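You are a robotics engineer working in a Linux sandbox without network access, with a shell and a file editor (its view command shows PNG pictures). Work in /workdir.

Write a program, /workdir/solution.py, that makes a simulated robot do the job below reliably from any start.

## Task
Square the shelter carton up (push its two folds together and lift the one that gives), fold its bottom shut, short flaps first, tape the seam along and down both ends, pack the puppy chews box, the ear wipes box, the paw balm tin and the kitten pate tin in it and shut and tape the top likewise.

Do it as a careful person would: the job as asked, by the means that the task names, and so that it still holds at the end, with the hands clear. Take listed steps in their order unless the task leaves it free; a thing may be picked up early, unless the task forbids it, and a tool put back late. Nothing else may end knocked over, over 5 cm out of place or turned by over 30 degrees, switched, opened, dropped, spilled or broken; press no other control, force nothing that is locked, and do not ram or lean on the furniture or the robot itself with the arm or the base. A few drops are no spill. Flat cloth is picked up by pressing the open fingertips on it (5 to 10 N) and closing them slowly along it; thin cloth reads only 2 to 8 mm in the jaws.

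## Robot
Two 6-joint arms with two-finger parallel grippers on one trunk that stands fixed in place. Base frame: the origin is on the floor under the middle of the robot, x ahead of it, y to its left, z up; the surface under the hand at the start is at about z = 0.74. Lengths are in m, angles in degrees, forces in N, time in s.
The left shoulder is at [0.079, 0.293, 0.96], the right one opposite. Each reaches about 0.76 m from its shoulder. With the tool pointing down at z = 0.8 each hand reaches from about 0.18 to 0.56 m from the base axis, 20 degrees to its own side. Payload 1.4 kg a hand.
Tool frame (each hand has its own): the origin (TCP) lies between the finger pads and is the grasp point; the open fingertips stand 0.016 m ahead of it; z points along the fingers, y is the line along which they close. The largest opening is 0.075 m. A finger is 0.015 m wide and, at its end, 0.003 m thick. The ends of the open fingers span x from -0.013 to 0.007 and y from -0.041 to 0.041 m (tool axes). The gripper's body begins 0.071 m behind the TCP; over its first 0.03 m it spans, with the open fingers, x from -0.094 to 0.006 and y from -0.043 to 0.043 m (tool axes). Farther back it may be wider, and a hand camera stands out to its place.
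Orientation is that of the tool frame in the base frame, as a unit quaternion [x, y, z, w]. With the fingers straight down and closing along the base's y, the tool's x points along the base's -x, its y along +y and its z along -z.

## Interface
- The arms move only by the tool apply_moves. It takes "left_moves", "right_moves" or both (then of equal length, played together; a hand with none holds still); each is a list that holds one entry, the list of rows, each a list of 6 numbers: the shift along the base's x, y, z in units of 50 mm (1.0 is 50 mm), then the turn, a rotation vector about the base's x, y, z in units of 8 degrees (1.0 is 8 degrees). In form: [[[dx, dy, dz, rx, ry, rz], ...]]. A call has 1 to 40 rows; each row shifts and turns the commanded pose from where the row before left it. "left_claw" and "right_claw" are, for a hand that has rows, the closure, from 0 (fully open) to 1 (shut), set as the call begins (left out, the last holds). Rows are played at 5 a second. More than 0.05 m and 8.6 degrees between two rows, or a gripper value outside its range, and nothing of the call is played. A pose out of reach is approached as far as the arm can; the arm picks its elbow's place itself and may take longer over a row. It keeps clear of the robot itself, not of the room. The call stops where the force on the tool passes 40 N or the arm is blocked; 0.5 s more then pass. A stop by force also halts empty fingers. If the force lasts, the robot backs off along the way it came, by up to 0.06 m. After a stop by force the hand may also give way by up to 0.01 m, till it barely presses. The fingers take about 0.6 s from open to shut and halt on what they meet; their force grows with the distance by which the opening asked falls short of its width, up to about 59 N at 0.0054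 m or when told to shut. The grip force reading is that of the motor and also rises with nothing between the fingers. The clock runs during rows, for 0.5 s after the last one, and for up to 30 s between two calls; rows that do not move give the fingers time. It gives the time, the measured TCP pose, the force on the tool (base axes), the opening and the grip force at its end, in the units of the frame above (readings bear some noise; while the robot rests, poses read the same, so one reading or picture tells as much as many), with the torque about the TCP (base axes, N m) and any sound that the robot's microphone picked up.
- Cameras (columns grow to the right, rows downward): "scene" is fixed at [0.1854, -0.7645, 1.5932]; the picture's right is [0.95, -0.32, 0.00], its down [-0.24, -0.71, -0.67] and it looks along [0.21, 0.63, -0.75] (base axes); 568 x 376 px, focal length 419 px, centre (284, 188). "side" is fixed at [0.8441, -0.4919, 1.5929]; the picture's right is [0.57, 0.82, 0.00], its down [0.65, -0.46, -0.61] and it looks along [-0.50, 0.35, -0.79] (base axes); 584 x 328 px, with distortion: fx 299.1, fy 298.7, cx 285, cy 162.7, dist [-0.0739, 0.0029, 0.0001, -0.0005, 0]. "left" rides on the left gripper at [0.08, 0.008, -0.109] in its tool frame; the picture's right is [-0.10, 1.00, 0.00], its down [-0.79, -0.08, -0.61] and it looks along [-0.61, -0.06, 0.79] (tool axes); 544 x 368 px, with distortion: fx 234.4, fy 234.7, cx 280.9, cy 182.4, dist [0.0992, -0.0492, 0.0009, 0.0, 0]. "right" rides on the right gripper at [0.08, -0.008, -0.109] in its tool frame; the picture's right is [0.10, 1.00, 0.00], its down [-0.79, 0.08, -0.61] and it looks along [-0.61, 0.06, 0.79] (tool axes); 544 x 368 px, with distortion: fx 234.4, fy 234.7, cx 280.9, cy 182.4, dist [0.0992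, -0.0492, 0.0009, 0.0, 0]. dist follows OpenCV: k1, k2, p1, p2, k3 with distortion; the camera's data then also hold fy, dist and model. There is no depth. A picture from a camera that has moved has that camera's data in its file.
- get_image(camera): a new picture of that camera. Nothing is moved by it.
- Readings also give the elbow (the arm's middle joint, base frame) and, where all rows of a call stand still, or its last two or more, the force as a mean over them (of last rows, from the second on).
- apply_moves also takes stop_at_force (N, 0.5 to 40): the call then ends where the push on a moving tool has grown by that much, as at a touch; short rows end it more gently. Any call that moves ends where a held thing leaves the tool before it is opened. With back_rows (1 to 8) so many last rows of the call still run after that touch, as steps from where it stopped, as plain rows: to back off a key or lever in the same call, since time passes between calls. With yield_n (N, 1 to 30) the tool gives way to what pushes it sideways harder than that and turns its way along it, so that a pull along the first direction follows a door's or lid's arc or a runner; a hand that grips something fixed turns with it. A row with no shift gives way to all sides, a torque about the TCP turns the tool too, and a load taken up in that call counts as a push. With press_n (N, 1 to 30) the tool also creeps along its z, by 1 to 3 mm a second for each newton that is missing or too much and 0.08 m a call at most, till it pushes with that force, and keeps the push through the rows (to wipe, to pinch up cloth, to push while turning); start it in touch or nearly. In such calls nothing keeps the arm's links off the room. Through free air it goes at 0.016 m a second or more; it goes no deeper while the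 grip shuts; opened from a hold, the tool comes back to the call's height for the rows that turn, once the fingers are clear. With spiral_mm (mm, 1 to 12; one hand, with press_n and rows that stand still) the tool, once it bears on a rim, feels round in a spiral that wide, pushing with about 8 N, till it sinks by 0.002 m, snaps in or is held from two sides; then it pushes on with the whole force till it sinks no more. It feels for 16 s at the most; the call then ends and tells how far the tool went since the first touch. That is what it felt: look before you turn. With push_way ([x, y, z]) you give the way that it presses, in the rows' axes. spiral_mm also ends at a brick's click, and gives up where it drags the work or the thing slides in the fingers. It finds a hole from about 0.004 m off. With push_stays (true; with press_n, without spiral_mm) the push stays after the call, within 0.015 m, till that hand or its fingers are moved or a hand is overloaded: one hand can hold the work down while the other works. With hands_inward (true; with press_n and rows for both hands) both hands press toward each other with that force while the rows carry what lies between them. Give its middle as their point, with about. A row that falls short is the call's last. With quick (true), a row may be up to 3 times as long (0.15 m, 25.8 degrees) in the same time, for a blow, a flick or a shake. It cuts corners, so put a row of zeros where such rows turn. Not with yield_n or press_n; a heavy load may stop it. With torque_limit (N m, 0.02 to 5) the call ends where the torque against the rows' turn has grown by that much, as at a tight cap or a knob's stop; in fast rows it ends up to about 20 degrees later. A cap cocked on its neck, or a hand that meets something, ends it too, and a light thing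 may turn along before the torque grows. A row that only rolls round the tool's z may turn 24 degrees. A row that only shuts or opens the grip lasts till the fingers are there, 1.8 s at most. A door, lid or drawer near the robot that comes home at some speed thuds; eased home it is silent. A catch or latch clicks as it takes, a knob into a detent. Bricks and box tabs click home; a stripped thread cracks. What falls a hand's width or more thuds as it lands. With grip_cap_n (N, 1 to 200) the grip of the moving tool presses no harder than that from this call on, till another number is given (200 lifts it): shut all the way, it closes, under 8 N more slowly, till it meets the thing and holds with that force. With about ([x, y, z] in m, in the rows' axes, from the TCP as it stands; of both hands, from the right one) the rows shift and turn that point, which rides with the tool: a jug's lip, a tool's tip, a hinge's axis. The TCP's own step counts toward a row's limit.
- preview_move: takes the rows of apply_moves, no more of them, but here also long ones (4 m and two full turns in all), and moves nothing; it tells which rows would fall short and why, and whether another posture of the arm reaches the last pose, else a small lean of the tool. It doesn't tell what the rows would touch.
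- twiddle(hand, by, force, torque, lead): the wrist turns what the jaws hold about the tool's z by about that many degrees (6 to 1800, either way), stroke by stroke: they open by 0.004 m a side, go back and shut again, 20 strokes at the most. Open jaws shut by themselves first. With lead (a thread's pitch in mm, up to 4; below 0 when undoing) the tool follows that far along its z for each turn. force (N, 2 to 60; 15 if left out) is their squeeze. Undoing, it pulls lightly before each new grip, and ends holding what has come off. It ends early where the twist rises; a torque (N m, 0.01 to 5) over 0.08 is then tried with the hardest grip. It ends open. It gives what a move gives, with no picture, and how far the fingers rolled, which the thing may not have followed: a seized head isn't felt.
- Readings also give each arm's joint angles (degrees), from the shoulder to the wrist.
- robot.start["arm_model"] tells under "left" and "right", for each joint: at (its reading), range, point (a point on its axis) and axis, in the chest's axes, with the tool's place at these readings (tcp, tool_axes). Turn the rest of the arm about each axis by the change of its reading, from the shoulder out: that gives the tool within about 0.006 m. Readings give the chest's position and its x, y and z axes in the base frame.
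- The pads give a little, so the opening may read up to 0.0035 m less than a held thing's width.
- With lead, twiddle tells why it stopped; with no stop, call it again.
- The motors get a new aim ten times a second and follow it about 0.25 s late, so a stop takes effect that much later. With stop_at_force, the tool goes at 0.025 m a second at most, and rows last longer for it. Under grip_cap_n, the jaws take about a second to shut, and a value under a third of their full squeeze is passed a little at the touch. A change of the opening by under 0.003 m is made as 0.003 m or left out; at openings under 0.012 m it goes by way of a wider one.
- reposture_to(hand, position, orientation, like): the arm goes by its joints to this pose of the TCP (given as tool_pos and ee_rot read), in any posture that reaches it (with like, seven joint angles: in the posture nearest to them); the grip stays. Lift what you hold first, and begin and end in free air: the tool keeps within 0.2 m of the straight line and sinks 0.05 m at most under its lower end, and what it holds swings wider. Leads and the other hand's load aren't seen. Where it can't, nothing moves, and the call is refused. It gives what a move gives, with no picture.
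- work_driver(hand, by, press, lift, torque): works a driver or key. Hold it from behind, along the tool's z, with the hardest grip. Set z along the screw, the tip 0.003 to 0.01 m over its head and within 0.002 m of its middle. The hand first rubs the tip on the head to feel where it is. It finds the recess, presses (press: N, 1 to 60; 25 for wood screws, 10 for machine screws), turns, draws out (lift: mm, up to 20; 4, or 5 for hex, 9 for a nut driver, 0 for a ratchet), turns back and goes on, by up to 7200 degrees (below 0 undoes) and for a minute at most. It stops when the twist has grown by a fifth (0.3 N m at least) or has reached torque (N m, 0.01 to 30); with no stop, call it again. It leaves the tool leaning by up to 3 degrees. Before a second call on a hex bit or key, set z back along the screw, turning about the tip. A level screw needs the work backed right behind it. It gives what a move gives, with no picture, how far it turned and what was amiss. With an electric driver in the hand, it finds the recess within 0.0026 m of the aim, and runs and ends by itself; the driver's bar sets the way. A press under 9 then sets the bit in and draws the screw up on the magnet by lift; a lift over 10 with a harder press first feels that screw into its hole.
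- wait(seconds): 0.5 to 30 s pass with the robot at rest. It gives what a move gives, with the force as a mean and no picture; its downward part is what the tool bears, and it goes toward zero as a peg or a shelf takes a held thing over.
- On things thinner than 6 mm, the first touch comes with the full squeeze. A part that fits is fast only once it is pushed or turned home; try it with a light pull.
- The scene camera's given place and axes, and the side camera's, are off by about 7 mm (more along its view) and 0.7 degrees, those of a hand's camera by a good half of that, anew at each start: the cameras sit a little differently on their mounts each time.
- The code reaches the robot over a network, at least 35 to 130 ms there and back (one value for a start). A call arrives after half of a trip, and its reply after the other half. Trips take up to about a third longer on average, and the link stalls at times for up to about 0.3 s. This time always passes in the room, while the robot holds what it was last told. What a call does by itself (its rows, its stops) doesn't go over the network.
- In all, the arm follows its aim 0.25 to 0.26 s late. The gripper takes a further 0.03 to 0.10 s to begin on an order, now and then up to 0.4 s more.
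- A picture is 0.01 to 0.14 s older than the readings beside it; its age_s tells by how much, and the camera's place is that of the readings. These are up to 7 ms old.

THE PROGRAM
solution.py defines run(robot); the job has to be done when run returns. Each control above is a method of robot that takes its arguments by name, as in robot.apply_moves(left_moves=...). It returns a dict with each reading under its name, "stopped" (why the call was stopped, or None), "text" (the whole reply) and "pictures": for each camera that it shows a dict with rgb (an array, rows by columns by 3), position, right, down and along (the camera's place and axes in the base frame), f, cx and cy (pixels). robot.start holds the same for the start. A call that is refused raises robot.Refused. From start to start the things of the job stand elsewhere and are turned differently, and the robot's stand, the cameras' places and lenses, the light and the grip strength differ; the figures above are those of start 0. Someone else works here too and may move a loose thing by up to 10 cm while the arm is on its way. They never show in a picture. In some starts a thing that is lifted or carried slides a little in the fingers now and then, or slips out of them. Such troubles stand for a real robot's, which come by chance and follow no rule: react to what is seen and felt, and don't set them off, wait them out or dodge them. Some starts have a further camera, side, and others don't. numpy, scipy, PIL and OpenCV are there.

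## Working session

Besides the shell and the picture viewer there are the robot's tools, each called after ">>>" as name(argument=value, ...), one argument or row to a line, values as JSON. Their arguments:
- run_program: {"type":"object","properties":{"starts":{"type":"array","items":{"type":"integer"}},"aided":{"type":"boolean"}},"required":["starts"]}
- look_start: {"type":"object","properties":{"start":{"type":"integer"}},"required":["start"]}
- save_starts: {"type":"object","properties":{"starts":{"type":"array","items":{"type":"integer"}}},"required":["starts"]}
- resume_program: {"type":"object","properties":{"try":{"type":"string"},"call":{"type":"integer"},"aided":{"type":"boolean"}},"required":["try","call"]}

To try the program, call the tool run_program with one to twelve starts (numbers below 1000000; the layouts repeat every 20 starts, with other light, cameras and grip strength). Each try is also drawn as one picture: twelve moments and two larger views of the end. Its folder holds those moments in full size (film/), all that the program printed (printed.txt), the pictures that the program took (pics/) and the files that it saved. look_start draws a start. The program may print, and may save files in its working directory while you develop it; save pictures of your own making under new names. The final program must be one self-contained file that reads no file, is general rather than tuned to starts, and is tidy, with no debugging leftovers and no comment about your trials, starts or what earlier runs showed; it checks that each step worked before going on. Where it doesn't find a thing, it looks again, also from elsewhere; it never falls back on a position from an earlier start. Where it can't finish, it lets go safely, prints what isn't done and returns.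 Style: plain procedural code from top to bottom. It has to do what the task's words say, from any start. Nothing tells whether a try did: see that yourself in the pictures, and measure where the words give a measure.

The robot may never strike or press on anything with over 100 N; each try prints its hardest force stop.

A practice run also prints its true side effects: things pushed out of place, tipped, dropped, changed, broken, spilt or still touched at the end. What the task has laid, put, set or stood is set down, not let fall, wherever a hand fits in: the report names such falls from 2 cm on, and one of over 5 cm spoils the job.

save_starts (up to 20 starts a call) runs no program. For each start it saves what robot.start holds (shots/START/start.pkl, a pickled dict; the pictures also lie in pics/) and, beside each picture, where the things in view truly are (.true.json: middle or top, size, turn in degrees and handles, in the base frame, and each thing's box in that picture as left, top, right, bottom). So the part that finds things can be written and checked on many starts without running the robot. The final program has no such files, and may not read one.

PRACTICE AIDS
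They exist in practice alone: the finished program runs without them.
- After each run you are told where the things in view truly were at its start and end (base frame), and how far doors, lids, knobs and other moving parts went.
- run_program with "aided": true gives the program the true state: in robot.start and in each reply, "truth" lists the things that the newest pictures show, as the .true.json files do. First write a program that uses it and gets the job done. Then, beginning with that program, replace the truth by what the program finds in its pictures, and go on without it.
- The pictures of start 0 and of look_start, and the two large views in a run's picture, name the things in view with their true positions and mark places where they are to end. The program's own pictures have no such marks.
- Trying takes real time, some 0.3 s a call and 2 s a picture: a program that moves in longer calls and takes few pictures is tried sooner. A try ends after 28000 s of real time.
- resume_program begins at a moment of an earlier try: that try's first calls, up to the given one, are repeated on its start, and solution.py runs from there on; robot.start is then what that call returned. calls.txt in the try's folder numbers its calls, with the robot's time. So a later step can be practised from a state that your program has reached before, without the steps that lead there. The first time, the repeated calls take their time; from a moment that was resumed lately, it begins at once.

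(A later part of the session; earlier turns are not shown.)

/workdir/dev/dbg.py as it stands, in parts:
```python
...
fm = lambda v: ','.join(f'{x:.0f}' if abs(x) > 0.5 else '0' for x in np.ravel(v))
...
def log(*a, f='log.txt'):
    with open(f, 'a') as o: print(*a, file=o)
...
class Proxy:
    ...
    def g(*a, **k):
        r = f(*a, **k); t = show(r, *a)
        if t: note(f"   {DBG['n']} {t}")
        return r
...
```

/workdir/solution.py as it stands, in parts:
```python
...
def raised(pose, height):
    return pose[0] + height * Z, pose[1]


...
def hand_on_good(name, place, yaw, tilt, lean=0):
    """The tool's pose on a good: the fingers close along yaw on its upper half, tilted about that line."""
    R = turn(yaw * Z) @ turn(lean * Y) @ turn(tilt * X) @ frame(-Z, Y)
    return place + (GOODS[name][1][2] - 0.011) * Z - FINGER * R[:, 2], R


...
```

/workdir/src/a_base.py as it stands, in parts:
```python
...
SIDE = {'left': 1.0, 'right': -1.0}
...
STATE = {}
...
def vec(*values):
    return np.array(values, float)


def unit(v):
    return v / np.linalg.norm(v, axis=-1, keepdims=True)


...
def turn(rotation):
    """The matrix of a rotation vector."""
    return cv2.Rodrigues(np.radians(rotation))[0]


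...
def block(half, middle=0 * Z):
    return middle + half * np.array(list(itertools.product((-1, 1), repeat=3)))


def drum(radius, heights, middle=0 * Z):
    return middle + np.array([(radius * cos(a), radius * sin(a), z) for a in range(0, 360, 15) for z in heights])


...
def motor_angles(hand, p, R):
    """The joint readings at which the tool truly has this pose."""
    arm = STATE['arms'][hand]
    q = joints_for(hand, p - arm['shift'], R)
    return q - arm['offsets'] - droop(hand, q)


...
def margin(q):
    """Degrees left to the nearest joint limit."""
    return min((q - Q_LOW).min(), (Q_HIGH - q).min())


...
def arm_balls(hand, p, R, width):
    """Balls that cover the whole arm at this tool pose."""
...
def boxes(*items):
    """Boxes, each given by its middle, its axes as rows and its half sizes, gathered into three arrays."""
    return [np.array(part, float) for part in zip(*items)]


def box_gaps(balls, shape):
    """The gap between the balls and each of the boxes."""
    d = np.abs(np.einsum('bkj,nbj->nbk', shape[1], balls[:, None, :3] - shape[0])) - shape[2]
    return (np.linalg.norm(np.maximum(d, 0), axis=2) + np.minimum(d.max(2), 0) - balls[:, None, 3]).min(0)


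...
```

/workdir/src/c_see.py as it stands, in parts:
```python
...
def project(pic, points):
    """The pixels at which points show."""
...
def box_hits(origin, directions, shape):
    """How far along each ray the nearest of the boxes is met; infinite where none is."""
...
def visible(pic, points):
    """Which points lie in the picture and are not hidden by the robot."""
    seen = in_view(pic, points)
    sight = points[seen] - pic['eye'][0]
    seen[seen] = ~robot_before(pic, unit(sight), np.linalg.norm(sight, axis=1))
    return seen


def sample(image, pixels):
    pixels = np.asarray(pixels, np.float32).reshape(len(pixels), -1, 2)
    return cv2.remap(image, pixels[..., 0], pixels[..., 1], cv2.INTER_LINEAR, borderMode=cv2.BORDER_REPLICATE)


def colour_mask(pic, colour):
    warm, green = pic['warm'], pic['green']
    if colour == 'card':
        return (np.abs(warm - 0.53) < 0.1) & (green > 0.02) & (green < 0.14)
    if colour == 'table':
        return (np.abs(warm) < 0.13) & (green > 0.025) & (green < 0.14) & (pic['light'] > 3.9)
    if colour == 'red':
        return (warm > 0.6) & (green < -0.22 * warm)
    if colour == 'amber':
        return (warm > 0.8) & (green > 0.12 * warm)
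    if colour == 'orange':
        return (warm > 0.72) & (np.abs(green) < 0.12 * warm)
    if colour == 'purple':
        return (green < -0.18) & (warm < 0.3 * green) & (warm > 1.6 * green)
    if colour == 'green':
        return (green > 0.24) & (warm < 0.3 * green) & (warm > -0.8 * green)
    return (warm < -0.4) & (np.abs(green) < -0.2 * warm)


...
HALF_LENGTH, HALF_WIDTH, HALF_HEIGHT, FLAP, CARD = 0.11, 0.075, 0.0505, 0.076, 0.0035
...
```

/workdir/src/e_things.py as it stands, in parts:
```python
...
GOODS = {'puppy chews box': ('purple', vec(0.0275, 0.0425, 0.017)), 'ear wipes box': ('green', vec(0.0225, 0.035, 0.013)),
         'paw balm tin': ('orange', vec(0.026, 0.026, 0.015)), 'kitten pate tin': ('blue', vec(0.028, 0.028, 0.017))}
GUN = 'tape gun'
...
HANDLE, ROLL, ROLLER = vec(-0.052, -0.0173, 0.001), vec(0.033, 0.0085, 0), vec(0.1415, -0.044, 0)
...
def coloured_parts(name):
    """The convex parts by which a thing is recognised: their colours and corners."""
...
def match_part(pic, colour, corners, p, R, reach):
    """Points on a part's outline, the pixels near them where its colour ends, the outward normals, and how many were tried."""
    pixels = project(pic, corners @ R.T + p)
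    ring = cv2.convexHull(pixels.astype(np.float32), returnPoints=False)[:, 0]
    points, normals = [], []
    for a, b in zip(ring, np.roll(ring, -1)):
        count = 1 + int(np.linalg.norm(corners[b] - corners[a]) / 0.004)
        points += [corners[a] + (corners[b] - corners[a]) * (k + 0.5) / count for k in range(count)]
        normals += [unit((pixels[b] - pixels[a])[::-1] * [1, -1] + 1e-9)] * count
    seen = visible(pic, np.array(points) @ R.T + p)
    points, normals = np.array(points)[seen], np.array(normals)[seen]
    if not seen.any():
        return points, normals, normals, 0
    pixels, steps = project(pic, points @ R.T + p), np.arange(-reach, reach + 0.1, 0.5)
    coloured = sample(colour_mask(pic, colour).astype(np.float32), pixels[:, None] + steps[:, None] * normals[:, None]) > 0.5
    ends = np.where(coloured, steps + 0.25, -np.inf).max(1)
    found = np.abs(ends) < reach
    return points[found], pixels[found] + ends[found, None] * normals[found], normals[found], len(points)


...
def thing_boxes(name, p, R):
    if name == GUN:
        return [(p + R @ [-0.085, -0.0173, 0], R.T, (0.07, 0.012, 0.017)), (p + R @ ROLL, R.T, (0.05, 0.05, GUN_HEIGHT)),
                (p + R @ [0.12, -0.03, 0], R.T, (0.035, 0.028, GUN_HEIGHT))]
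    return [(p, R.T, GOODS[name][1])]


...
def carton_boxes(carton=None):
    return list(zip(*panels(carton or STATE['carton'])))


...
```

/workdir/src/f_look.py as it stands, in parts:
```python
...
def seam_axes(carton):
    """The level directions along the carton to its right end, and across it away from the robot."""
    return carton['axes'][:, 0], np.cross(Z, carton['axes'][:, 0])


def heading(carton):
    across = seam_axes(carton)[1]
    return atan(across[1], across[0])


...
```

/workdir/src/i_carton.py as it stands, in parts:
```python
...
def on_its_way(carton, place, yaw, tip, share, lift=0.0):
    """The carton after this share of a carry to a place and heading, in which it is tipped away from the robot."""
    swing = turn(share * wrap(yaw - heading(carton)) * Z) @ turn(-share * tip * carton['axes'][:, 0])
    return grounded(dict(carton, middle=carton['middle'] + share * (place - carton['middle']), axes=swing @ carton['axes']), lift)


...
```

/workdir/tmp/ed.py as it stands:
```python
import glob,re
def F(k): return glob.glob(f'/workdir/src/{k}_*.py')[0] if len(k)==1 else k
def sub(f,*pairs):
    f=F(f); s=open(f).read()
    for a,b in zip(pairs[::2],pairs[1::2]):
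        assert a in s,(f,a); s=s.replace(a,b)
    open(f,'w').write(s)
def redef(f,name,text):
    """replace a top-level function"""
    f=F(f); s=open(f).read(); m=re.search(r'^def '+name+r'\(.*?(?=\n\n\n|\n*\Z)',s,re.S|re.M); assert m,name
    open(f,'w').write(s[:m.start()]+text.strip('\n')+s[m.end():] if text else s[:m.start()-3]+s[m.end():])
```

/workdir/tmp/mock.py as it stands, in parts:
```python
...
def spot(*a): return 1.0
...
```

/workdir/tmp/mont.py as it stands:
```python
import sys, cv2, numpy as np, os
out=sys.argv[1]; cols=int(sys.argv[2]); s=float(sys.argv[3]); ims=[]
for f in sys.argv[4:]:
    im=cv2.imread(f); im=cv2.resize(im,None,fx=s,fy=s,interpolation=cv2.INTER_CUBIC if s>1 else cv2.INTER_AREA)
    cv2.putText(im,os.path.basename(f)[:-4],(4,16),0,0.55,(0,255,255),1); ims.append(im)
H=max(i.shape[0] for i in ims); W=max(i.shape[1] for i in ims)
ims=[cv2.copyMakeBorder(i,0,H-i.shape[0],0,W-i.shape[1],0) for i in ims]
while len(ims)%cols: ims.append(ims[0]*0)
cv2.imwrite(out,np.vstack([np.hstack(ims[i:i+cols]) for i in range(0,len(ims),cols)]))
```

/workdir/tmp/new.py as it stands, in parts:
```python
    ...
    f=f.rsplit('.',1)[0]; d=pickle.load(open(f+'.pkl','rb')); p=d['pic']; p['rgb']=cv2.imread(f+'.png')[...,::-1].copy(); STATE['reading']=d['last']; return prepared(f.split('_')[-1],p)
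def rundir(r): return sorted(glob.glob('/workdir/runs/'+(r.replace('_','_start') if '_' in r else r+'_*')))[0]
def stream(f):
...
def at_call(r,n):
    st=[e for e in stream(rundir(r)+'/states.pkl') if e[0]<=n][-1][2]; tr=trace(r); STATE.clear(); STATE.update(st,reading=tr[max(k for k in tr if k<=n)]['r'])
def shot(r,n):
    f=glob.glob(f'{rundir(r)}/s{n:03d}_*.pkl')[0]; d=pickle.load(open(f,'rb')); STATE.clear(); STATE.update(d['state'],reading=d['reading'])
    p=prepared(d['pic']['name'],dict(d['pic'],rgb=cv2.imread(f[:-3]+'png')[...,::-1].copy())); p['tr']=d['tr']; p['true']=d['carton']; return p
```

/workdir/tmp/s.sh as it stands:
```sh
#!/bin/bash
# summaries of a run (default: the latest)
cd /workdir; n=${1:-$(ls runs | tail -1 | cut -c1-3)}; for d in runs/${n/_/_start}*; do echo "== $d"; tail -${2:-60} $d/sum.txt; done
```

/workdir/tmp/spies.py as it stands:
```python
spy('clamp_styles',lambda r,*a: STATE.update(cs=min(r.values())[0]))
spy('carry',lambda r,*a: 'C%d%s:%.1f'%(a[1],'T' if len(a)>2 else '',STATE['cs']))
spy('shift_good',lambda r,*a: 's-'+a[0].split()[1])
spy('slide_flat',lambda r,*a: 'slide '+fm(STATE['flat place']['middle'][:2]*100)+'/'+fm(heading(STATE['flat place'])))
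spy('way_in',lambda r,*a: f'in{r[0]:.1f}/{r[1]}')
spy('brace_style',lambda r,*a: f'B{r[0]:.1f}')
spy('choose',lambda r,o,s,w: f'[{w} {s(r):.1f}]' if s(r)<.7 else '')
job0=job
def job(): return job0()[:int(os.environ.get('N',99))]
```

>>> resume_program(
  try="060_start13",
  call=165,
  aided=true,
)

```text
start 13: the program ran to its end; ended at 605 s after 79 calls; force stops 0; side effects: shelter balm is still touched; picture: runs/061_start13/film.png
truly, at the start (base frame, m): shelter carton middle [0.405, -0.136, 0.742], turned -86.0 degrees; puppy chews box middle [0.353, 0.031, 0.757], turned -100.0 degrees; shelter carton inside top [0.361, -0.139, 0.818], turned -86.0 degrees; ear wipes box middle [0.434, 0.219, 0.753], turned -98.0 degrees; paw balm tin middle [0.369, 0.136, 0.755], turned 14.0 degrees; kitten pate tin middle [0.464, 0.13, 0.757], turned -68.0 degrees; shelter carton left bottom flap middle [0.318, -0.107, 0.748], turned to 0.0 degrees (shut 90.0, open 0.0); shelter carton front bottom flap middle [0.317, -0.142, 0.742], turned to 0.0 degrees (shut 90.0, open 0.0); shelter carton left wall middle [0.403, -0.101, 0.748], turned to 2.0 degrees (shut 90.0, open 0.0); keeper cap middle [0.291, 0.468, 0.749], turned -93.0 degrees; treat tube middle [0.278, 0.326, 0.781], turned -83.0 degrees; shelter carton back bottom flap middle [0.327, -0.292, 0.751], turned to 0.0 degrees (shut 90.0, open 0.0); shelter carton left top flap middle [0.487, -0.095, 0.748], turned to 0.0 degrees (shut 90.0, open 0.0); shelter carton front top flap middle [0.494, -0.13, 0.742], turned to 0.0 degrees (shut 90.0, open 0.0); treat tube middle [0.388, 0.329, 0.781], turned -80.0 degrees; shelter carton back wall middle [0.415, -0.286, 0.751],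 turned to 178.0 degrees (shut 90.0, open 0.0)
truly, at the end (base frame, m): shelter carton middle [0.485, -0.158, 0.792], turned -86.0 degrees; puppy chews box middle [0.439, -0.119, 0.764], turned -2.0 degrees; ear wipes box middle [0.447, -0.202, 0.76], turned 2.0 degrees; paw balm tin middle [0.364, 0.136, 0.819], turned 14.0 degrees; kitten pate tin middle [0.464, 0.13, 0.757], turned -68.0 degrees; shelter carton left wall middle [0.401, -0.052, 0.792], turned to 89.8 degrees (shut 90.0, open 0.0); shelter carton left top flap middle [0.401, -0.052, 0.877], turned to 0.0 degrees (shut 90.0, open 0.0); treat tube middle [0.388, 0.329, 0.781], turned -80.0 degrees; treat tube middle [0.278, 0.326, 0.781], turned -83.0 degrees; treat tube middle [0.499, 0.317, 0.781], turned -94.0 degrees; shelter carton left bottom flap middle [0.404, -0.09, 0.746], turned to 89.9 degrees (shut 90.0, open 0.0); shelter carton back wall middle [0.332, -0.169, 0.792], turned to 90.2 degrees (shut 90.0, open 0.0); shelter carton back top flap middle [0.333, -0.169, 0.881], turned to 1.3 degrees (shut 90.0, open 0.0); shelter carton back bottom flap middle [0.37, -0.166, 0.742], turned to 90.2 degrees (shut 90.0, open 0.0); shelter carton front bottom flap middle [0.447, -0.16, 0.742], turned to 90.2 degrees (shut 90.0, open 0.0); shelter carton front top flap middle [0.485, -0.158, 0.881], turned to 0.4 degrees (shut 90.0, open 0.0)
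truly, parts that move: shelter carton left bottom flap turns from 90 (shut) to 0 (open) degrees: 0 at the start, 0 to 90 on the way, 89.9 at the end; shelter carton front bottom flap turns from 90 (shut) to 0 (open) degrees: 0 at the start, 0 to 90.3 on the way, 90.2 at the end; shelter carton left wall turns from 90 (shut) to 0 (open) degrees: 2 at the start, 2 to 89.9 on the way, 89.8 at the end; shelter carton back bottom flap turns from 90 (shut) to 0 (open) degrees: 0 at the start, 0 to 90.3 on the way, 90.2 at the end; shelter carton left top flap turns from 90 (shut) to 0 (open) degrees: 0 at the start, 0 to 0 on the way, 0 at the end; shelter carton front top flap turns from 90 (shut) to 0 (open) degrees: 0 at the start, -0.1 to 0.4 on the way, 0.4 at the end; shelter carton back wall turns from 90 (shut) to 0 (open) degrees: 178 at the start, 90.1 to 178 on the way, 90.2 at the end; shelter carton right bottom flap turns from 90 (shut) to 0 (open) degrees: 86.7 at the start, 86.7 to 90 on the way, 89.9 at the end
```

```bash
cd /workdir; tmp/s.sh
```

```text
== runs/061_start13
10 lay the carton on its side @165 t384
   176 look 0.82 err 0,-2,0 y0 s0 f-1,3,0,0 TRUE C 410,-165,818 y3 p180 r0 s90 b90,90,90,90 t0,1,0,0
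11 stand the carton upright @176 t419
   187 look 0.73 err -3,-4,2 y-0 s0 f0,0,5,3 TRUE C 409,-164,793 y4 p90 r-0 s90 b90,90,90,90 t0,1,0,0
12 pack the puppy chews box @187 t445
13 pack the ear wipes box @202 t484
   207 spot wipes 0.99 err -3,-2 a0
   217 spot ear wipes box FAILED
   222 spot wipes 0.99 err -3,1 a1
14 pack the paw balm tin @231 t572
   233 spot balm 0.57 err 5,-7 a0
   235 spot paw balm tin FAILED
   240 spot balm 0.88 err -6,0 a0
FAIL @244 Failed('the right hand cannot reach its next pose') move:271<travel:330<pack:1142
```

```bash
cd /workdir && sed -n '/^## 12 /,$p' runs/061_start13/log.txt | cut -c1-110; python3 tmp/mont.py /tmp/m.png 3 1.0 $(ls runs/061_start13/s{207,217,233,235,240,242}*.png | sort)
```

```text
## 12 pack the puppy chews box @187 t445
188 travel |r 312,50,852 F0,-3,0 w75 | C 409,-163,793 y4 p90 r-0 s90 b90,90,90,90 t0,1,0,0
## spot chews 0.80 err -1,-3 a0
190 travel |l 243,573,1057 F-1,0,0 | C 409,-164,793 y4 p90 r0 s90 b90,90,90,90 t0,1,0,0
191 travel |r 349,30,836 F0,1,0 w75
## spot chews 0.77 err -2,-2 a0
193 pick |r 350,30,768 F0,0,1
194 pick |r 350,29,767 F0,0,0 w54
195 pick |r 349,29,777 F0,1,-2
196 pack |r 347,29,834 F0,2,-2
197 travel |r 424,-108,983 F-2,-2,-1 | C 409,-164,793 y4 p90 r-0 s90 b90,90,90,90 t0,1,0,0
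198 travel |r 436,-123,975 F1,0,0
199 pack |r 435,-124,813 F-1,1,0
200 pack |r 435,-124,784 F0,1,0
201 release |r 434,-124,783 F1,1,0 w61 | C 409,-163,793 y4 p90 r-0 s90 b90,90,90,90 t0,1,0,0
202 release |r 435,-123,975 F-1,0,0
## 13 pack the ear wipes box @202 t484
203 travel |l 420,194,851 F0,1,1 w75 | C 409,-163,792 y4 p90 r-0 s90 b90,90,90,90 t0,1,0,0
## spot wipes 0.97 err -1,-3 a-0
205 travel |r 243,-574,1062 F0,1,-1 | C 409,-163,793 y4 p90 r-0 s90 b90,90,90,90 t0,1,0,0
206 travel |l 432,218,826 F0,0,0 w63 | C 408,-163,792 y4 p90 r-0 s90 b90,90,90,90 t0,1,0,0
##    207 spot wipes 0.99 err -3,-2 a0
208 pick |l 431,220,756 F1,0,1 | C 409,-163,793 y4 p90 r-0 s90 b90,90,90,90 t0,1,0,0
209 pick |l 431,219,756 F0,0,1 w44
210 pick |l 430,219,767 F0,1,-1
211 shift_good |l 429,221,799 F1,0,-1 | C 409,-163,792 y4 p90 r-0 s90 b90,90,90,90 t0,1,0,0
212 travel |l 299,24,803 F-1,1,0 | C 409,-163,793 y4 p90 r0 s90 b90,90,90,90 t0,1,0,0
213 shift_good |l 300,21,759 F0,0,0
214 release |l 300,22,759 F-1,0,0 w51
215 release |l 299,22,824 F-1,1,0
216 travel |r 226,4,920 F0,0,1 w75
##    217 spot ear wipes box FAILED
218 travel |r 242,-88,885 F0,1,0 w75 | C 409,-163,793 y4 p90 r-0 s90 b90,90,90,90 t0,1,0,0
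## spot wipes 0.93 err -2,-1 a1
220 travel |l 244,574,1056 F-1,1,0
221 travel |r 297,25,830 F0,2,0 w63 | C 409,-163,793 y4 p90 r0 s90 b90,90,90,90 t0,1,0,0
##    222 spot wipes 0.99 err -3,1 a1
223 pick |r 295,27,761 F1,0,0
224 pick |r 295,26,761 F0,0,0 w44
225 pick |r 295,27,770 F0,-1,-2
226 pack |r 293,26,827 F1,1,0
227 travel |r 439,-202,971 F-2,-1,0 | C 409,-163,793 y4 p90 r-0 s90 b90,90,90,90 t0,1,0,0
228 pack |r 440,-203,809 F0,0,0
229 pack |r 440,-205,778 F-1,-1,0
230 release |r 440,-205,776 F1,1,-1 w51
231 release |r 439,-204,965 F-1,0,-1
## 14 pack the paw balm tin @231 t572
232 travel |l 372,170,852 F0,0,0 w75 | C 409,-164,792 y4 p90 r0 s90 b90,90,90,90 t0,1,0,0
##    233 spot balm 0.57 err 5,-7 a0
234 travel |l 353,119,854 F-1,0,-1 w75 | C 409,-164,793 y4 p90 r0 s90 b90,90,90,90 t0,1,0,0
##    235 spot paw balm tin FAILED
236 travel |l 386,155,852 F-1,0,1 w75 | C 409,-164,792 y4 p90 r0 s90 b90,90,90,90 t0,1,0,0
## spot balm 0.68 err -1,-2 a0
238 travel |l 241,573,1055 F-1,-1,0 | C 409,-163,793 y4 p90 r-0 s90 b90,90,90,90 t0,1,0,0
239 travel |r 364,134,831 F2,1,0 w70
##    240 spot balm 0.88 err -6,0 a0
241 pick |r 360,138,762 F0,0,1
242 pick |r 360,138,762 F-1,0,1 w51
243 pick |r 359,137,772 F1,2,-2
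244 pack |r 356,137,826 F-2,0,-1
## FAIL @244 Failed('the right hand cannot reach its next pose') move:271<travel:330<pack:1142ls: cannot access 'runs/061_start13/s242*.png': No such file or directory
```

View /tmp/m.png

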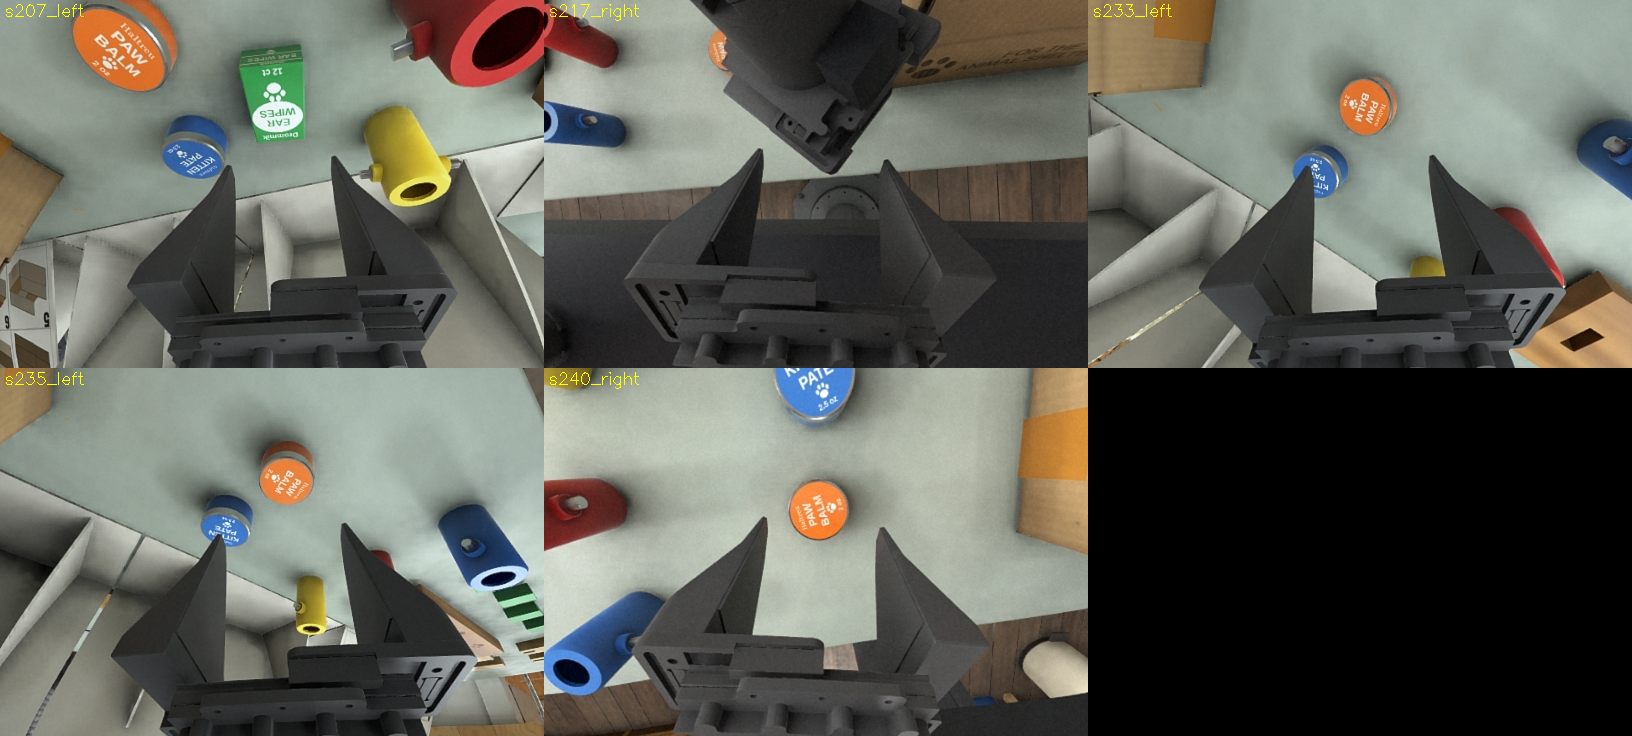

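```bash
cd /workdir && cat tmp/lab.py; cat > /tmp/t.py <<'EOF'
exec(open('/workdir/tmp/new.py').read())
at_call('061_13',187); c0=STATE['carton']; STATE['arms']={h:dict(offsets=np.zeros(6),shift=np.zeros(3)) for h in SIDE}; STATE['room']=STATE['room'][:1]
def best(name,u,v,sides=(0,180)):
    carton, half = STATE['carton'], GOODS[name][1]; along,across=seam_axes(carton); walls=boxes(*carton_boxes()); out=[]
    place=carton['middle']+u*along+v*across+(CARD+half[2]+0.011-HALF_HEIGHT)*Z
    for side in sides:
      b=(-9,)
      for skew,tilt,lean in itertools.product((0,-10,10) if name.endswith('tin') else (0,),range(-18,37,6),range(0,26,5)):
        lean=lean*np.sign(v)*(-1 if side==0 else 1)
        pose=hand_on_good(name,place,heading(carton)+side+skew,tilt,lean); m=min(margin(motor_angles('right',*raised(pose,h))) for h in (0,0.05))
        if m<5: continue
        balls=np.vstack([arm_balls('right',*raised(pose,h),2*half[0]+0.004) for h in (0,0.04)]); balls=balls[np.linalg.norm(balls[:,:3]-pose[0],axis=1)>0.06]
        b=max(b,(round(box_gaps(balls,walls).min()*1000),skew,tilt,int(lean),int(m)))
      out.append(b)
    return out
for x,yaw in ((0.41,0),(0.41,10),(0.41,20),(0.35,10),(0.49,10)):
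    STATE['carton']=on_its_way(c0,vec(x,-0.17,0.8),yaw,0,1); print(x,yaw)
    for name,u,v in (('puppy chews box',-0.045,0.037),('ear wipes box',0.045,0.04),('paw balm tin',-0.045,-0.03),('kitten pate tin',0.025,-0.022),('kitten pate tin',0.045,-0.022)): print('  ',name.split()[1],u,v,best(name,u,v))
EOF
time python3 /tmp/t.py
```

```text
__name__='lab'; exec(open('/workdir/tmp/mock.py').read())
setup(13)
def stage(x,y,yaw,k,depth=None,short=None,long=None):
    """carton after k quarter tips"""
    edge=vec(x-(depth or np.interp(x,[.38,.42],[.2,.115])),y,TABLE); STATE.update(edge=edge,inward=X,things={},room=[(edge+.5*X-.04*Z,np.eye(3),(.5,1.5,.04)),(edge+.47*X,np.eye(3),(.1,1.5,.28))])
    c=dict(middle=vec(x,y,1),axes=turn(yaw*Z)@turn(90*k*Y)@turn(-90*Z),shear=90. if k else 78.,bottom=np.full(4,90.*(k>1)),top=np.zeros(4))
    STATE['carton']=grounded(with_flaps(c,long,short)); return STATE['carton']
def why(hand,poses,width=0.,things=()):
    o=[]
    for i,(p,R) in enumerate(poses):
        q=motor_angles(hand,p,R); m=np.minimum(q-Q_LOW,Q_HIGH-q); o.append((m.min()/8,f'#{i} j{m.argmin()+1}={q[m.argmin()]:.0f}'))
        b=arm_balls(hand,p,R,width); stem=b[np.linalg.norm(b[:,:3]-p,axis=1)>.05]
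        for bs,sh,sc,nm in ((b,boxes(*TRUNK),.025,'trunk'),(stem,boxes(*STATE['room'],*things),.008,'box')):
            g=np.array([box_gaps(e[None],sh) for e in bs]); k,j=np.unravel_index(g.argmin(),g.shape); o.append((g.min()/sc,f'#{i} {nm}{j} {g.min()*1000:.0f}mm ball {fm(1000*R.T@(bs[k,:3]-p))}'))
    return ' | '.join(f'{a:.1f} {b}' for a,b in sorted(o)[:3])
0.41 0
   chews -0.045 0.037 [(1, 0, 24, -25, 17), (-2, 0, -18, 20, 52)]
   wipes 0.045 0.04 [(0, 0, -18, -15, 11), (0, 0, -6, 25, 45)]
   balm -0.045 -0.03 [(-7, 10, -12, 10, 11), (-2, 0, -18, -10, 33)]
   pate 0.025 -0.022 [(-1, 0, -12, 5, 11), (-2, 10, -18, -10, 26)]
   pate 0.045 -0.022 [(-1, 0, -18, 5, 11), (-1, 0, -6, -5, 33)]
0.41 10
   chews -0.045 0.037 [(1, 0, 24, -25, 28), (-2, 0, -18, 20, 43)]
   wipes 0.045 0.04 [(0, 0, -18, -15, 22), (0, 0, 18, 25, 47)]
   balm -0.045 -0.03 [(-7, 10, -12, 10, 21), (-2, 0, -18, -10, 30)]
   pate 0.025 -0.022 [(-1, 0, -12, 5, 22), (-4, -10, -6, -10, 26)]
   pate 0.045 -0.022 [(-1, 0, -18, 5, 21), (-1, 0, -6, -5, 32)]
0.41 20
   chews -0.045 0.037 [(0, 0, 18, -20, 36), (-2, 0, -18, 20, 33)]
   wipes 0.045 0.04 [(0, 0, -18, -15, 32), (1, 0, 18, 25, 36)]
   balm -0.045 -0.03 [(-5, 10, -12, 10, 25), (-5, 0, -18, -10, 26)]
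   pate 0.025 -0.022 [(-1, 0, -12, 5, 31), (-4, -10, -6, -10, 24)]
   pate 0.045 -0.022 [(-1, 0, -18, 10, 24), (-1, 0, -6, -5, 25)]
0.35 10
   chews -0.045 0.037 [(1, 0, 24, -25, 26), (-2, 0, -18, 20, 41)]
   wipes 0.045 0.04 [(0, 0, -18, -15, 18), (0, 0, -6, 25, 33)]
   balm -0.045 -0.03 [(-7, 10, -12, 10, 16), (-2, 0, -18, -10, 37)]
   pate 0.025 -0.022 [(-1, 0, -12, 5, 18), (-3, -10, -12, -15, 28)]
   pate 0.045 -0.022 [(-1, 0, -18, 5, 18), (-1, 0, -6, -5, 37)]
0.49 10
   chews -0.045 0.037 [(1, 0, 24, -25, 30), (-2, 0, -18, 20, 38)]
   wipes 0.045 0.04 [(0, 0, -18, -15, 24), (1, 0, 18, 25, 42)]
   balm -0.045 -0.03 [(-7, 10, -12, 10, 10), (-2, 0, -18, -10, 16)]
   pate 0.025 -0.022 [(-1, 0, -12, 5, 19), (-4, -10, -6, -10, 12)]
   pate 0.045 -0.022 [(-1, 0, -18, 5, 19), (-1, 0, -6, -5, 21)]
real	0m6.609s
user	0m6.533s
sys	0m0.105s
```

```bash
cd /workdir && cat >> /tmp/t.py <<'EOF'
STATE['carton']=carton=on_its_way(c0,vec(0.41,-0.17,0.8),10,0,1); along,across=seam_axes(carton); walls=boxes(*carton_boxes())
print([fm(h*1000) for h in walls[2]])
for name,u,v,side,tilt,lean in (('puppy chews box',-0.045,0.037,0,24,-20),('puppy chews box',-0.045,0.02,0,24,-10),('ear wipes box',0.045,0.04,180,24,20),('paw balm tin',-0.045,-0.03,0,24,15),('paw balm tin',-0.045,-0.02,0,24,5),('paw balm tin',-0.045,0,0,24,0)):
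    half=GOODS[name][1]; place=carton['middle']+u*along+v*across+(CARD+half[2]+0.011-HALF_HEIGHT)*Z
    p,R=hand_on_good(name,place,heading(carton)+side,tilt,lean)
    for h in (0,0.04):
        b=arm_balls('right',p+h*Z,R,2*half[0]+0.004); g=np.array([box_gaps(e[None],walls) for e in b]); o=np.argsort(g.min(1))[:4]
        print(name.split()[1],v,lean,h,' | '.join(f"{g[k].min()*1000:.0f} box{g[k].argmin()} {fm(1000*R.T@(b[k,:3]-p-h*Z))}" for k in o))
EOF
sed -i 's/^for x,yaw in .*/for x,yaw in ():/' /tmp/t.py; python3 /tmp/t.py; sed -n '/^def carton_boxes/,/^$/p' src/*.py
```

```text
['111,50,2', '109,38,2', '109,38,2', '111,50,2', '109,38,2', '109,38,2', '76,47,2', '71,38,2', '71,38,2', '76,47,2', '71,38,2', '71,38,2']
chews 0.037 -20 0 -3 box0 -80,50,-66 | -2 box2 -44,68,-166 | -2 box0 -69,47,-54 | -1 box0 -58,44,-43
chews 0.037 -20 0.04 -4 box2 -80,50,-66 | -2 box2 -69,47,-54 | -1 box2 -58,44,-43 | 1 box2 -47,41,-31
chews 0.02 -10 0 -13 box2 -44,68,-166 | 3 box11 -44,34,-166 | 4 box0 -80,50,-66 | 7 box0 -69,47,-54
chews 0.02 -10 0.04 4 box2 -80,50,-66 | 7 box2 -69,47,-54 | 9 box2 -58,44,-43 | 9 box2 -3,50,-66
wipes 0.04 20 0 -23 box8 -70,-63,-166 | -14 box8 -57,-31,-166 | -2 box0 -80,-45,-66 | -0 box0 -69,-42,-54
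wipes 0.04 20 0.04 -2 box2 -80,-45,-66 | -1 box2 -69,-42,-54 | 1 box2 -58,-39,-43 | 2 box2 -47,-36,-31
balm -0.03 15 0 -36 box2 -44,68,-166 | -3 box2 -44,34,-166 | -1 box3 -80,-50,-66 | 1 box3 -69,-47,-54
balm -0.03 15 0.04 -14 box2 -44,68,-166 | -2 box5 -80,-50,-66 | 0 box5 -69,-47,-54 | 2 box5 -58,-44,-43
balm -0.02 5 0 -22 box2 -44,68,-166 | -0 box3 -80,-50,-66 | 0 box11 -44,34,-166 | 2 box5 -3,-50,-66
balm -0.02 5 0.04 -1 box5 -80,-50,-66 | 1 box5 -3,-50,-66 | 3 box5 -69,-47,-54 | 5 box5 -2,-46,-52
balm 0 0 0 -28 box2 -44,68,-166 | 1 box11 -44,34,-166 | 6 box11 -44,0,-166 | 15 box11 -44,0,-143
balm 0 0 0.04 10 box2 -44,68,-166 | 15 box5 -3,-50,-66 | 16 box5 -80,-50,-66 | 16 box2 -3,50,-66
def carton_boxes(carton=None):
    return list(zip(*panels(carton or STATE['carton'])))
```

```bash
cd /workdir && sed -i '/^STATE\[.carton.\]=carton=/,$d' /tmp/t.py && sed -i 's/range(0,26,5))/range(-15,26,5))/; s/lean\*np.sign(v)\*/lean*/; s/half\[2\]+0.011-HALF/half[2]+0.015-HALF/; s/(0,-10,10) if name.endswith(.tin.) else (0,)/(0,-8,8,-16,16)/' /tmp/t.py && cat >> /tmp/t.py <<'EOF'
for yaw in (2,):
  STATE['carton']=on_its_way(c0,vec(0.41,-0.17,0.8),yaw,0,1); print(yaw)
  for v in (0.04,0.03,0.015,0,-0.015,-0.03):
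    print(v,' '.join('%3d(%d s%d t%d l%d)'%max((b[0],i,*b[1:4]) for i,b in enumerate(best('kitten pate tin',u,v)) if b[0]>-9) for u in (-0.065,-0.045,-0.02,0,0.02,0.045,0.065)))
EOF
sed -i 's/if b\[0\]>-9/if len(b)>1/; s/b=(-9,)/b=(-99,)/' /tmp/t.py; time python3 /tmp/t.py
```

```text
2
0.04   5(0 s-8 t30 l-25)   5(0 s-8 t24 l-20)   5(0 s0 t12 l-25)   2(1 s16 t6 l20)   5(1 s8 t12 l20)   1(1 s8 t18 l15)   1(1 s16 t24 l15)
0.03   8(0 s-8 t30 l-20)  12(0 s-8 t24 l-15)   9(0 s0 t12 l-20)   3(0 s16 t-6 l-25)   7(1 s16 t12 l10)   5(1 s16 t18 l10)   5(1 s16 t24 l10)
0.015   9(0 s0 t30 l-20)  10(0 s-8 t24 l-10)   9(0 s0 t12 l-10)   3(1 s16 t0 l0)   6(1 s8 t12 l10)   3(1 s8 t18 l15)   2(1 s8 t6 l0)
0   3(0 s8 t24 l-15)   5(0 s8 t18 l-10)   8(0 s0 t12 l-5)   3(1 s8 t0 l-5)   6(1 s-16 t6 l10)   2(1 s-16 t12 l15)   2(1 s8 t6 l0)
-0.015   2(0 s16 t6 l0)  -1(0 s16 t12 l-5)   0(1 s8 t-12 l-15)   2(1 s-16 t0 l0)   1(1 s-16 t6 l0)  -1(1 s16 t-18 l-10)   1(1 s-8 t6 l0)
-0.03  -3(0 s8 t-12 l10)  -2(1 s-8 t-18 l-15)  -1(1 s0 t-6 l-10)  -1(1 s0 t0 l-10)  -1(0 s16 t-6 l10)  -2(1 s0 t-6 l-10)  -1(1 s0 t-6 l-10)
real	0m34.748s
user	0m34.731s
sys	0m0.044s
```

```bash
cd /workdir && sed -n '46,200p' src/e_things.py; cat > /tmp/t.py <<'EOF'
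exec(open('/workdir/tmp/new.py').read())
for n in (189,204,207,219,233,235,237,240):
    pic=shot('061_13',n); t=(np.abs(pic['warm'])<0.03)&(pic['light']>4.2)
    o=f"{n} {pic['name'][0]} table g {np.median(pic['green'][t]):.3f} rawwarm {np.median(np.log((pic['rgb'][...,0]+3.)/(pic['rgb'][...,2]+3.))[t]):.3f}"
    c=np.array(pic['tr']['paw balm tin']['centre'])
    for nm,P in (('top',drum(0.022,[0.015],c)),('side',np.array([c+0.026*turn(a*Z)@unit((pic['eye'][0]-c)*[1,1,0])-0.004*Z for a in range(-50,51,10)]))):
        if visible(pic,P).all():
            px=project(pic,P); o+=f" {nm} w {np.median(sample(pic['warm'],px)):.2f} g {np.median(sample(pic['green'],px)):.2f} rgb {fm(np.median(sample(pic['rgb'],px),0))}"
    print(o)
EOF
python3 /tmp/t.py
```

```text
def fit_parts(pics, name, p, R, spread):
    """Fits a thing's pose to its outline in the pictures; also tells how many of the outline's points agree, and what share."""
    def misfit(x):
        place, axes = nudged(p, R, x)
        return np.concatenate([((project(pic, points @ axes.T + place) - pixels) * normals).sum(1)
                               for pic, (points, pixels, normals, _) in matches]) * 4 / reach

    x = np.zeros(6)
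    for reach in (16, 12, 8, 6, 4):
        matches = [(pic, match_part(pic, *part, *nudged(p, R, x), reach)) for pic in pics for part in coloured_parts(name)]
        x = solve(misfit, x, spread, 3, trust=0.5)
    agree = np.sum(np.abs(misfit(x)) < 2)
    return nudged(p, R, x), agree, agree / (1 + sum(match[3] for _, match in matches))


def on_work_strip(points, border=0.0):
    depth = (points[..., :2] - STATE['edge'][:2]) @ STATE['inward'][:2]
    return (depth > border) & (depth < 0.36 - border)


def spot(pics, name, near, within):
    """Looks for a thing that lies on the table near a point and notes its pose; tells what share of its outline was seen."""
    colours, parts = zip(*coloured_parts(name))
    height = GUN_HEIGHT if name == GUN else GOODS[name][1][2]
    evidence = top_view(pics, 1.6 * height, colours[0])[0]
    if name != GUN:
        evidence = cv2.morphologyEx(evidence, cv2.MORPH_CLOSE, disc(0.02))
    evidence *= on_work_strip(GRID, -0.06) & (np.linalg.norm(GRID - near[:2], axis=2) < within)
    spread, fits = vec(0.02, 0.02, 1e-5, 1e-3, 1e-3, 0.01 if name.endswith('tin') else 20), []
    for _ in range(3):
        if evidence.sum() > 20:
            place, axes = best_place(evidence, parts, range(0, 1 if name.endswith('tin') else 360, 6), 0.01)
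            evidence *= np.linalg.norm(GRID - place[:2], axis=2) > 0.055
            fits += [fit_parts(pics, name, place + height * Z, turn(yaw * Z) @ axes, spread)
                     for yaw in range(0, 180 if name.endswith('box') else 1, 45)]
    fits = [(share, pose) for pose, agree, share in fits if agree > 20 and share > 0.3]
    if not fits:
        return 0.0
    share, STATE['things'][name] = max(fits, key=lambda fit: fit[0] + 0.1 * (np.linalg.norm(fit[1][0] - near) < 0.02))
    return share


def thing_boxes(name, p, R):
    if name == GUN:
        return [(p + R @ [-0.085, -0.0173, 0], R.T, (0.07, 0.012, 0.017)), (p + R @ ROLL, R.T, (0.05, 0.05, GUN_HEIGHT)),
                (p + R @ [0.12, -0.03, 0], R.T, (0.035, 0.028, GUN_HEIGHT))]
    return [(p, R.T, GOODS[name][1])]


def things_about(*left_out):
    """Boxes round the things on the table."""
    return [box for name, pose in STATE['things'].items() if name not in left_out for box in thing_boxes(name, *pose)]


def carton_boxes(carton=None):
    return list(zip(*panels(carton or STATE['carton'])))


def obstacles():
    """What a travelling hand keeps clear of; the far left of the table counts as cluttered."""
    clutter = ((0.5, 0.77, TABLE), np.eye(3), (0.5, 0.5, 0.09))
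    return [*TRUNK, *STATE['room'], clutter, *things_about(), *carton_boxes()]
189 r table g 0.059 rawwarm 0.032
204 l table g 0.073 rawwarm -0.026 side w 0.76 g -0.03 rgb 175,117,80
207 l table g 0.078 rawwarm -0.006 top w 1.24 g 0.06 rgb 208,112,57
219 r table g 0.058 rawwarm 0.035
233 l table g 0.073 rawwarm -0.023 top w 1.03 g 0.04 rgb 209,117,64 side w 0.37 g -0.00 rgb 152,122,106
235 l table g 0.072 rawwarm -0.024 top w 0.83 g 0.05 rgb 224,138,89 side w 0.50 g -0.00 rgb 105,83,70
237 l table g 0.071 rawwarm -0.023 top w 1.36 g 0.09 rgb 242,136,60 side w 1.22 g -0.00 rgb 211,113,59
240 r table g 0.059 rawwarm 0.036 top w 1.22 g 0.06 rgb 248,130,67 side w 0.03 g 0.06 rgb 137,142,128
```

```bash
cd /workdir && cat > tmp/spots.py <<'EOF'
"""re-run spot on all saved hand pictures of runs: spots.py RUN..."""
exec(open('/workdir/tmp/new.py').read())
res={}
for r in sys.argv[1:]:
  for d in sorted(glob.glob('/workdir/runs/'+r.replace('_','_start')+'*')):
    rr=d.split('/')[-1].replace('start','')
    for f in sorted(glob.glob(d+'/s???_[lr]*.pkl')):
        n=int(f.split('/')[-1][1:4]); pic=shot(rr,n)
        if 'edge' not in STATE or not STATE['arms']['left']['offsets'].any(): continue
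        for name in GOODS:
            if name not in pic['tr']: continue
            c=np.array(pic['tr'][name]['centre']); P=coloured_parts(name)[0][1]+c
            if c[2]>0.759 or np.linalg.norm(c-pic['eye'][0])>0.3 or not visible(pic,P).all() or (box_hits(pic['eye'][0],unit(P-pic['eye'][0]),boxes(*carton_boxes()))<np.linalg.norm(P-pic['eye'][0],axis=1)).any(): continue
            s=spot([pic],name,c,0.16); e=(STATE['things'][name][0]-c)[:2]*1000 if s else [0,0]
            res.setdefault(name,[]).append((round(s,2),f'{rr}:{n}',fm(e)))
for k,v in res.items(): print(k,len(v),'median',np.median([x[0] for x in v]),' '.join(f'{a}@{b}({c})' for a,b,c in sorted(v)[:6]))
EOF
python3 tmp/spots.py 061 051; cat > /tmp/e.py <<'EOF'
exec(open('tmp/ed.py').read())
sub('c',"def colour_mask(pic, colour):\n",'def colour_mask(pic, colour, pale=False):\n    """Where a picture shows a colour; with pale, also where a tin\'s gloss has washed it out."""\n',
"(warm > 0.72) & (np.abs(green) < 0.12 * warm)","(warm > (0.3 if pale else 0.68)) & (green > -0.12 * warm) & (green < 0.12 * warm - 0.025 * pale)",
"return (warm < -0.4) & (np.abs(green) < -0.2 * warm)","return (warm < (-0.25 if pale else -0.4)) & (np.abs(green) < -0.2 * warm)")
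sub('e',"colour_mask(pic, colour).astype","colour_mask(pic, colour, pale=True).astype")
EOF
python3 /tmp/e.py; python3 tmp/spots.py 061 051; cat tmp/mock.py tmp/all.sh
```

```text
puppy chews box 1 median 0.8 0.8@061_13:189(-1,-3)
paw balm tin 6 median 0.5449999999999999 0.0@061_13:235(0,0) 0.35@061_13:192(-2,-1) 0.52@061_13:222(0,8) 0.57@061_13:233(5,-7) 0.68@061_13:237(-1,-2) 0.88@061_13:240(-6,0)
ear wipes box 3 median 0.99 0.97@061_13:204(-1,-3) 0.99@061_13:207(-3,-2) 0.99@061_13:222(-3,1)
kitten pate tin 2 median 0.765 0.72@061_13:237(-2,-2) 0.81@061_13:204(-2,-3)
puppy chews box 1 median 0.8 0.8@061_13:189(-1,-3)
paw balm tin 6 median 0.89 0.8@061_13:192(-1,0) 0.88@061_13:237(-1,-1) 0.89@061_13:222(0,6) 0.89@061_13:235(-2,-5) 0.91@061_13:233(-3,-2) 0.98@061_13:240(-4,0)
ear wipes box 3 median 0.99 0.97@061_13:204(-1,-3) 0.99@061_13:207(-3,-2) 0.99@061_13:222(-3,1)
kitten pate tin 2 median 0.8300000000000001 0.81@061_13:237(-2,-2) 0.85@061_13:204(-2,-2)
"""kinematic run of the whole job without perception: python3 tmp/mock.py layouts..."""
exec(open('/workdir/tmp/new.py').read())
import traceback
LAY=pickle.load(open('/workdir/tmp/lay.pkl','rb'))
class Mock:
    class Refused(Exception): pass
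    def __init__(s,start): s.start=start; s.r={k:v for k,v in start.items() if k!='pictures'}; s.r['stopped']=None; s.c={h:read_pose(h,start) for h in SIDE}; s.n=0
    def apply_moves(s,**k):
        for h in SIDE:
            if h+'_moves' in k:
                p,R=s.c[h]; rows=k[h+'_moves'][0]; assert 1<=len(rows)<=40
                for row in rows:
                    assert np.linalg.norm(row[:3])<=1.0001 and np.linalg.norm(row[3:])<=1.07,row
                    p=p+np.array(row[:3])*.05; R=turn(np.array(row[3:])*8)@R
                s.c[h]=p,R; s.r[h+'_tool_pos']=list(p); s.r[h+'_ee_rot']=list(Rotation.from_matrix(R).as_quat())
                e=UNL.get(tuple(true_pose(h,joints_for(h,p,R))[0].round(2)))
                if e: p,R=chain(h,motor_angles(h,*e))[:2]; s.r[h+'_tool_pos']=list(p); s.r[h+'_ee_rot']=list(Rotation.from_matrix(R).as_quat())
                if h+'_claw' in k:
                    w=(1-k[h+'_claw'])*.075
                    for n,(c,A) in STATE['things'].items():
                        if np.linalg.norm((c+A@HANDLE if n==GUN else c)-p)<.025: w=max(w,.022 if n==GUN else 2*GOODS[n][1][0])
                    s.r[h+'_gripper_width']=w
        s.n+=1; s.r['clock']+=.7+.2*len(rows); return dict(s.r)
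UNL={}; loaded0=loaded
def loaded(h,p,R,F):
    o=loaded0(h,p,R,F); UNL[tuple(o[0].round(2))]=(p,R); return o
def photograph(*n): STATE['np']=STATE.get('np',0)+len(n); return []
def table_beside(*a): return .13
def spot(*a): return 1.0
def fit_carton(pics,g): fit_carton.k=getattr(fit_carton,'k',0)+1; return g,1-fit_carton.k*1e-5
def survey():
    e=LAY[L]; STATE['carton']=dict(middle=e['c'],axes=turn(e['yaw']*Z),shear=2.,bottom=np.zeros(4),top=np.zeros(4)); i=e['into']; A=np.array([i,np.cross(Z,i),Z])
    edge=vec(*e['c'][:2],TABLE); edge=edge+(e['edge']-edge@i)*i; STATE.update(edge=edge,inward=i,room=[(edge+.5*i-.04*Z,A,(.5,1.5,.04)),(edge+.47*i,A,(.1,1.5,.28))])
    for n,t in e['items'].items(): STATE['things'][n]=vec(*t['centre']),turn(t['yaw']*Z)
    R=turn(e['gy']*Z); STATE['things'][GUN]=vec(*e['hub'],TABLE+GUN_HEIGHT)-R@ROLL,R
    for h in SIDE: grip(h,1); rest(h)
OUT=[]
def spy(name,show):
    f=globals()[name]
    def g(*a,**k):
        r=f(*a,**k); t=show(r,*a)
        if t: OUT.append(t)
        return r
    globals()[name]=g
if os.path.exists('/workdir/tmp/spies.py'): exec(open('/workdir/tmp/spies.py').read())
def setup(l):
    global L; L=l; STATE.clear(); OUT.clear(); m=Mock(load_start(l)); begin(m); return m
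if __name__=='__main__':
  for l in map(int,sys.argv[1:]):
    m=setup(l); t0=time.time()
    for k,(name,f) in enumerate(job()):
        try: f()
        except Failed as e: OUT.append(f'FAIL {k} {name}: {e} @'+'<'.join(f'{x.name}:{x.lineno}' for x in traceback.extract_tb(e.__traceback__)[-1:0:-1] if x.name!='g')); break
    print(l,f"{m.r['clock']:.0f}s {m.n}c {STATE.get('np')}p cpu{time.time()-t0:.0f}",*OUT,flush=True)
export OMP_NUM_THREADS=1 OPENBLAS_NUM_THREADS=1; cd /workdir; python3 tmp/mock.py ${1:-0 1 2 3 4 5 6 7 8 9} > tmp/o0 2>&1 & python3 tmp/mock.py ${2:-10 11 12 13 14 15 16 17 18 19} > tmp/o1 2>&1; wait; cat tmp/o0 tmp/o1
```

```bash
cd /workdir && cat tmp/spies.py; cat > /tmp/t.py <<'EOF'
exec(open('/workdir/tmp/new.py').read())
LAY=pickle.load(open('/workdir/tmp/lay.pkl','rb'))
tiles=[]
for l in range(20):
    e=LAY[l]; im=np.full((250,400,3),255,np.uint8); px=lambda P:(np.c_[0.38-P[:,1],0.7-P[:,0]]*385).astype(np.int32)
    i=e['into']; s=np.cross(Z,i)
    for d in (0,0.36): cv2.polylines(im,[px(np.array([(e['edge']+d)*i+k*s for k in(-1,1)]))],0,(0,0,0))
    for x in np.arange(.1,.7,.1):
        for y in np.arange(-.6,.4,.1): cv2.circle(im,tuple(map(int,px(np.array([[x,y]]))[0])),2 if abs(y)<.01 and abs(x-.4)<.01 else 0,(0,0,0),-1)
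    cv2.fillConvexPoly(im,cv2.convexHull(px(block(vec(.185,.127,0))@turn(e['yaw']*Z).T+e['c'])),(120,170,210))
    for n,t in e['items'].items(): cv2.fillConvexPoly(im,cv2.convexHull(px(coloured_parts(n)[0][1]@turn(t['yaw']*Z).T+t['centre'])),dict(purple=(160,40,130),green=(40,160,40),orange=(20,120,255),blue=(220,100,20))[GOODS[n][0]])
    R=turn(e['gy']*Z)
    for m,a,h in thing_boxes(GUN,vec(*e['hub'],0)-R@ROLL,R): cv2.fillConvexPoly(im,cv2.convexHull(px(block(vec(*h))@a+m)),(40,40,200))
    for t in (t for f in glob.glob(f'/workdir/shots/{l}/pics/*.true.json') for t in json.load(open(f))['things'] if 'centre' in t and not any(k in t['name'] for k in ('carton','gun',*GOODS))): cv2.circle(im,tuple(map(int,px(np.array([t['centre']]))[0])),8,(90,90,90),-1)
    cv2.putText(im,str(l),(360,240),0,.7,(0,0,0),2); cv2.rectangle(im,(0,0),(399,249),(150,150,150)); tiles.append(im)
cv2.imwrite('/tmp/m.png',np.vstack([np.hstack(tiles[k:k+4]) for k in range(0,20,4)]))
EOF
python3 /tmp/t.py
```

```text
spy('clamp_styles',lambda r,*a: STATE.update(cs=min(r.values())[0]))
spy('carry',lambda r,*a: 'C%d%s:%.1f'%(a[1],'T' if len(a)>2 else '',STATE['cs']))
spy('shift_good',lambda r,*a: 's-'+a[0].split()[1])
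spy('slide_flat',lambda r,*a: 'slide '+fm(STATE['flat place']['middle'][:2]*100)+'/'+fm(heading(STATE['flat place'])))
spy('way_in',lambda r,*a: f'in{r[0]:.1f}/{r[1]}')
spy('brace_style',lambda r,*a: f'B{r[0]:.1f}')
spy('choose',lambda r,o,s,w: f'[{w} {s(r):.1f}]' if s(r)<.7 else '')
job0=job
def job(): return job0()[:int(os.environ.get('N',99))]
```

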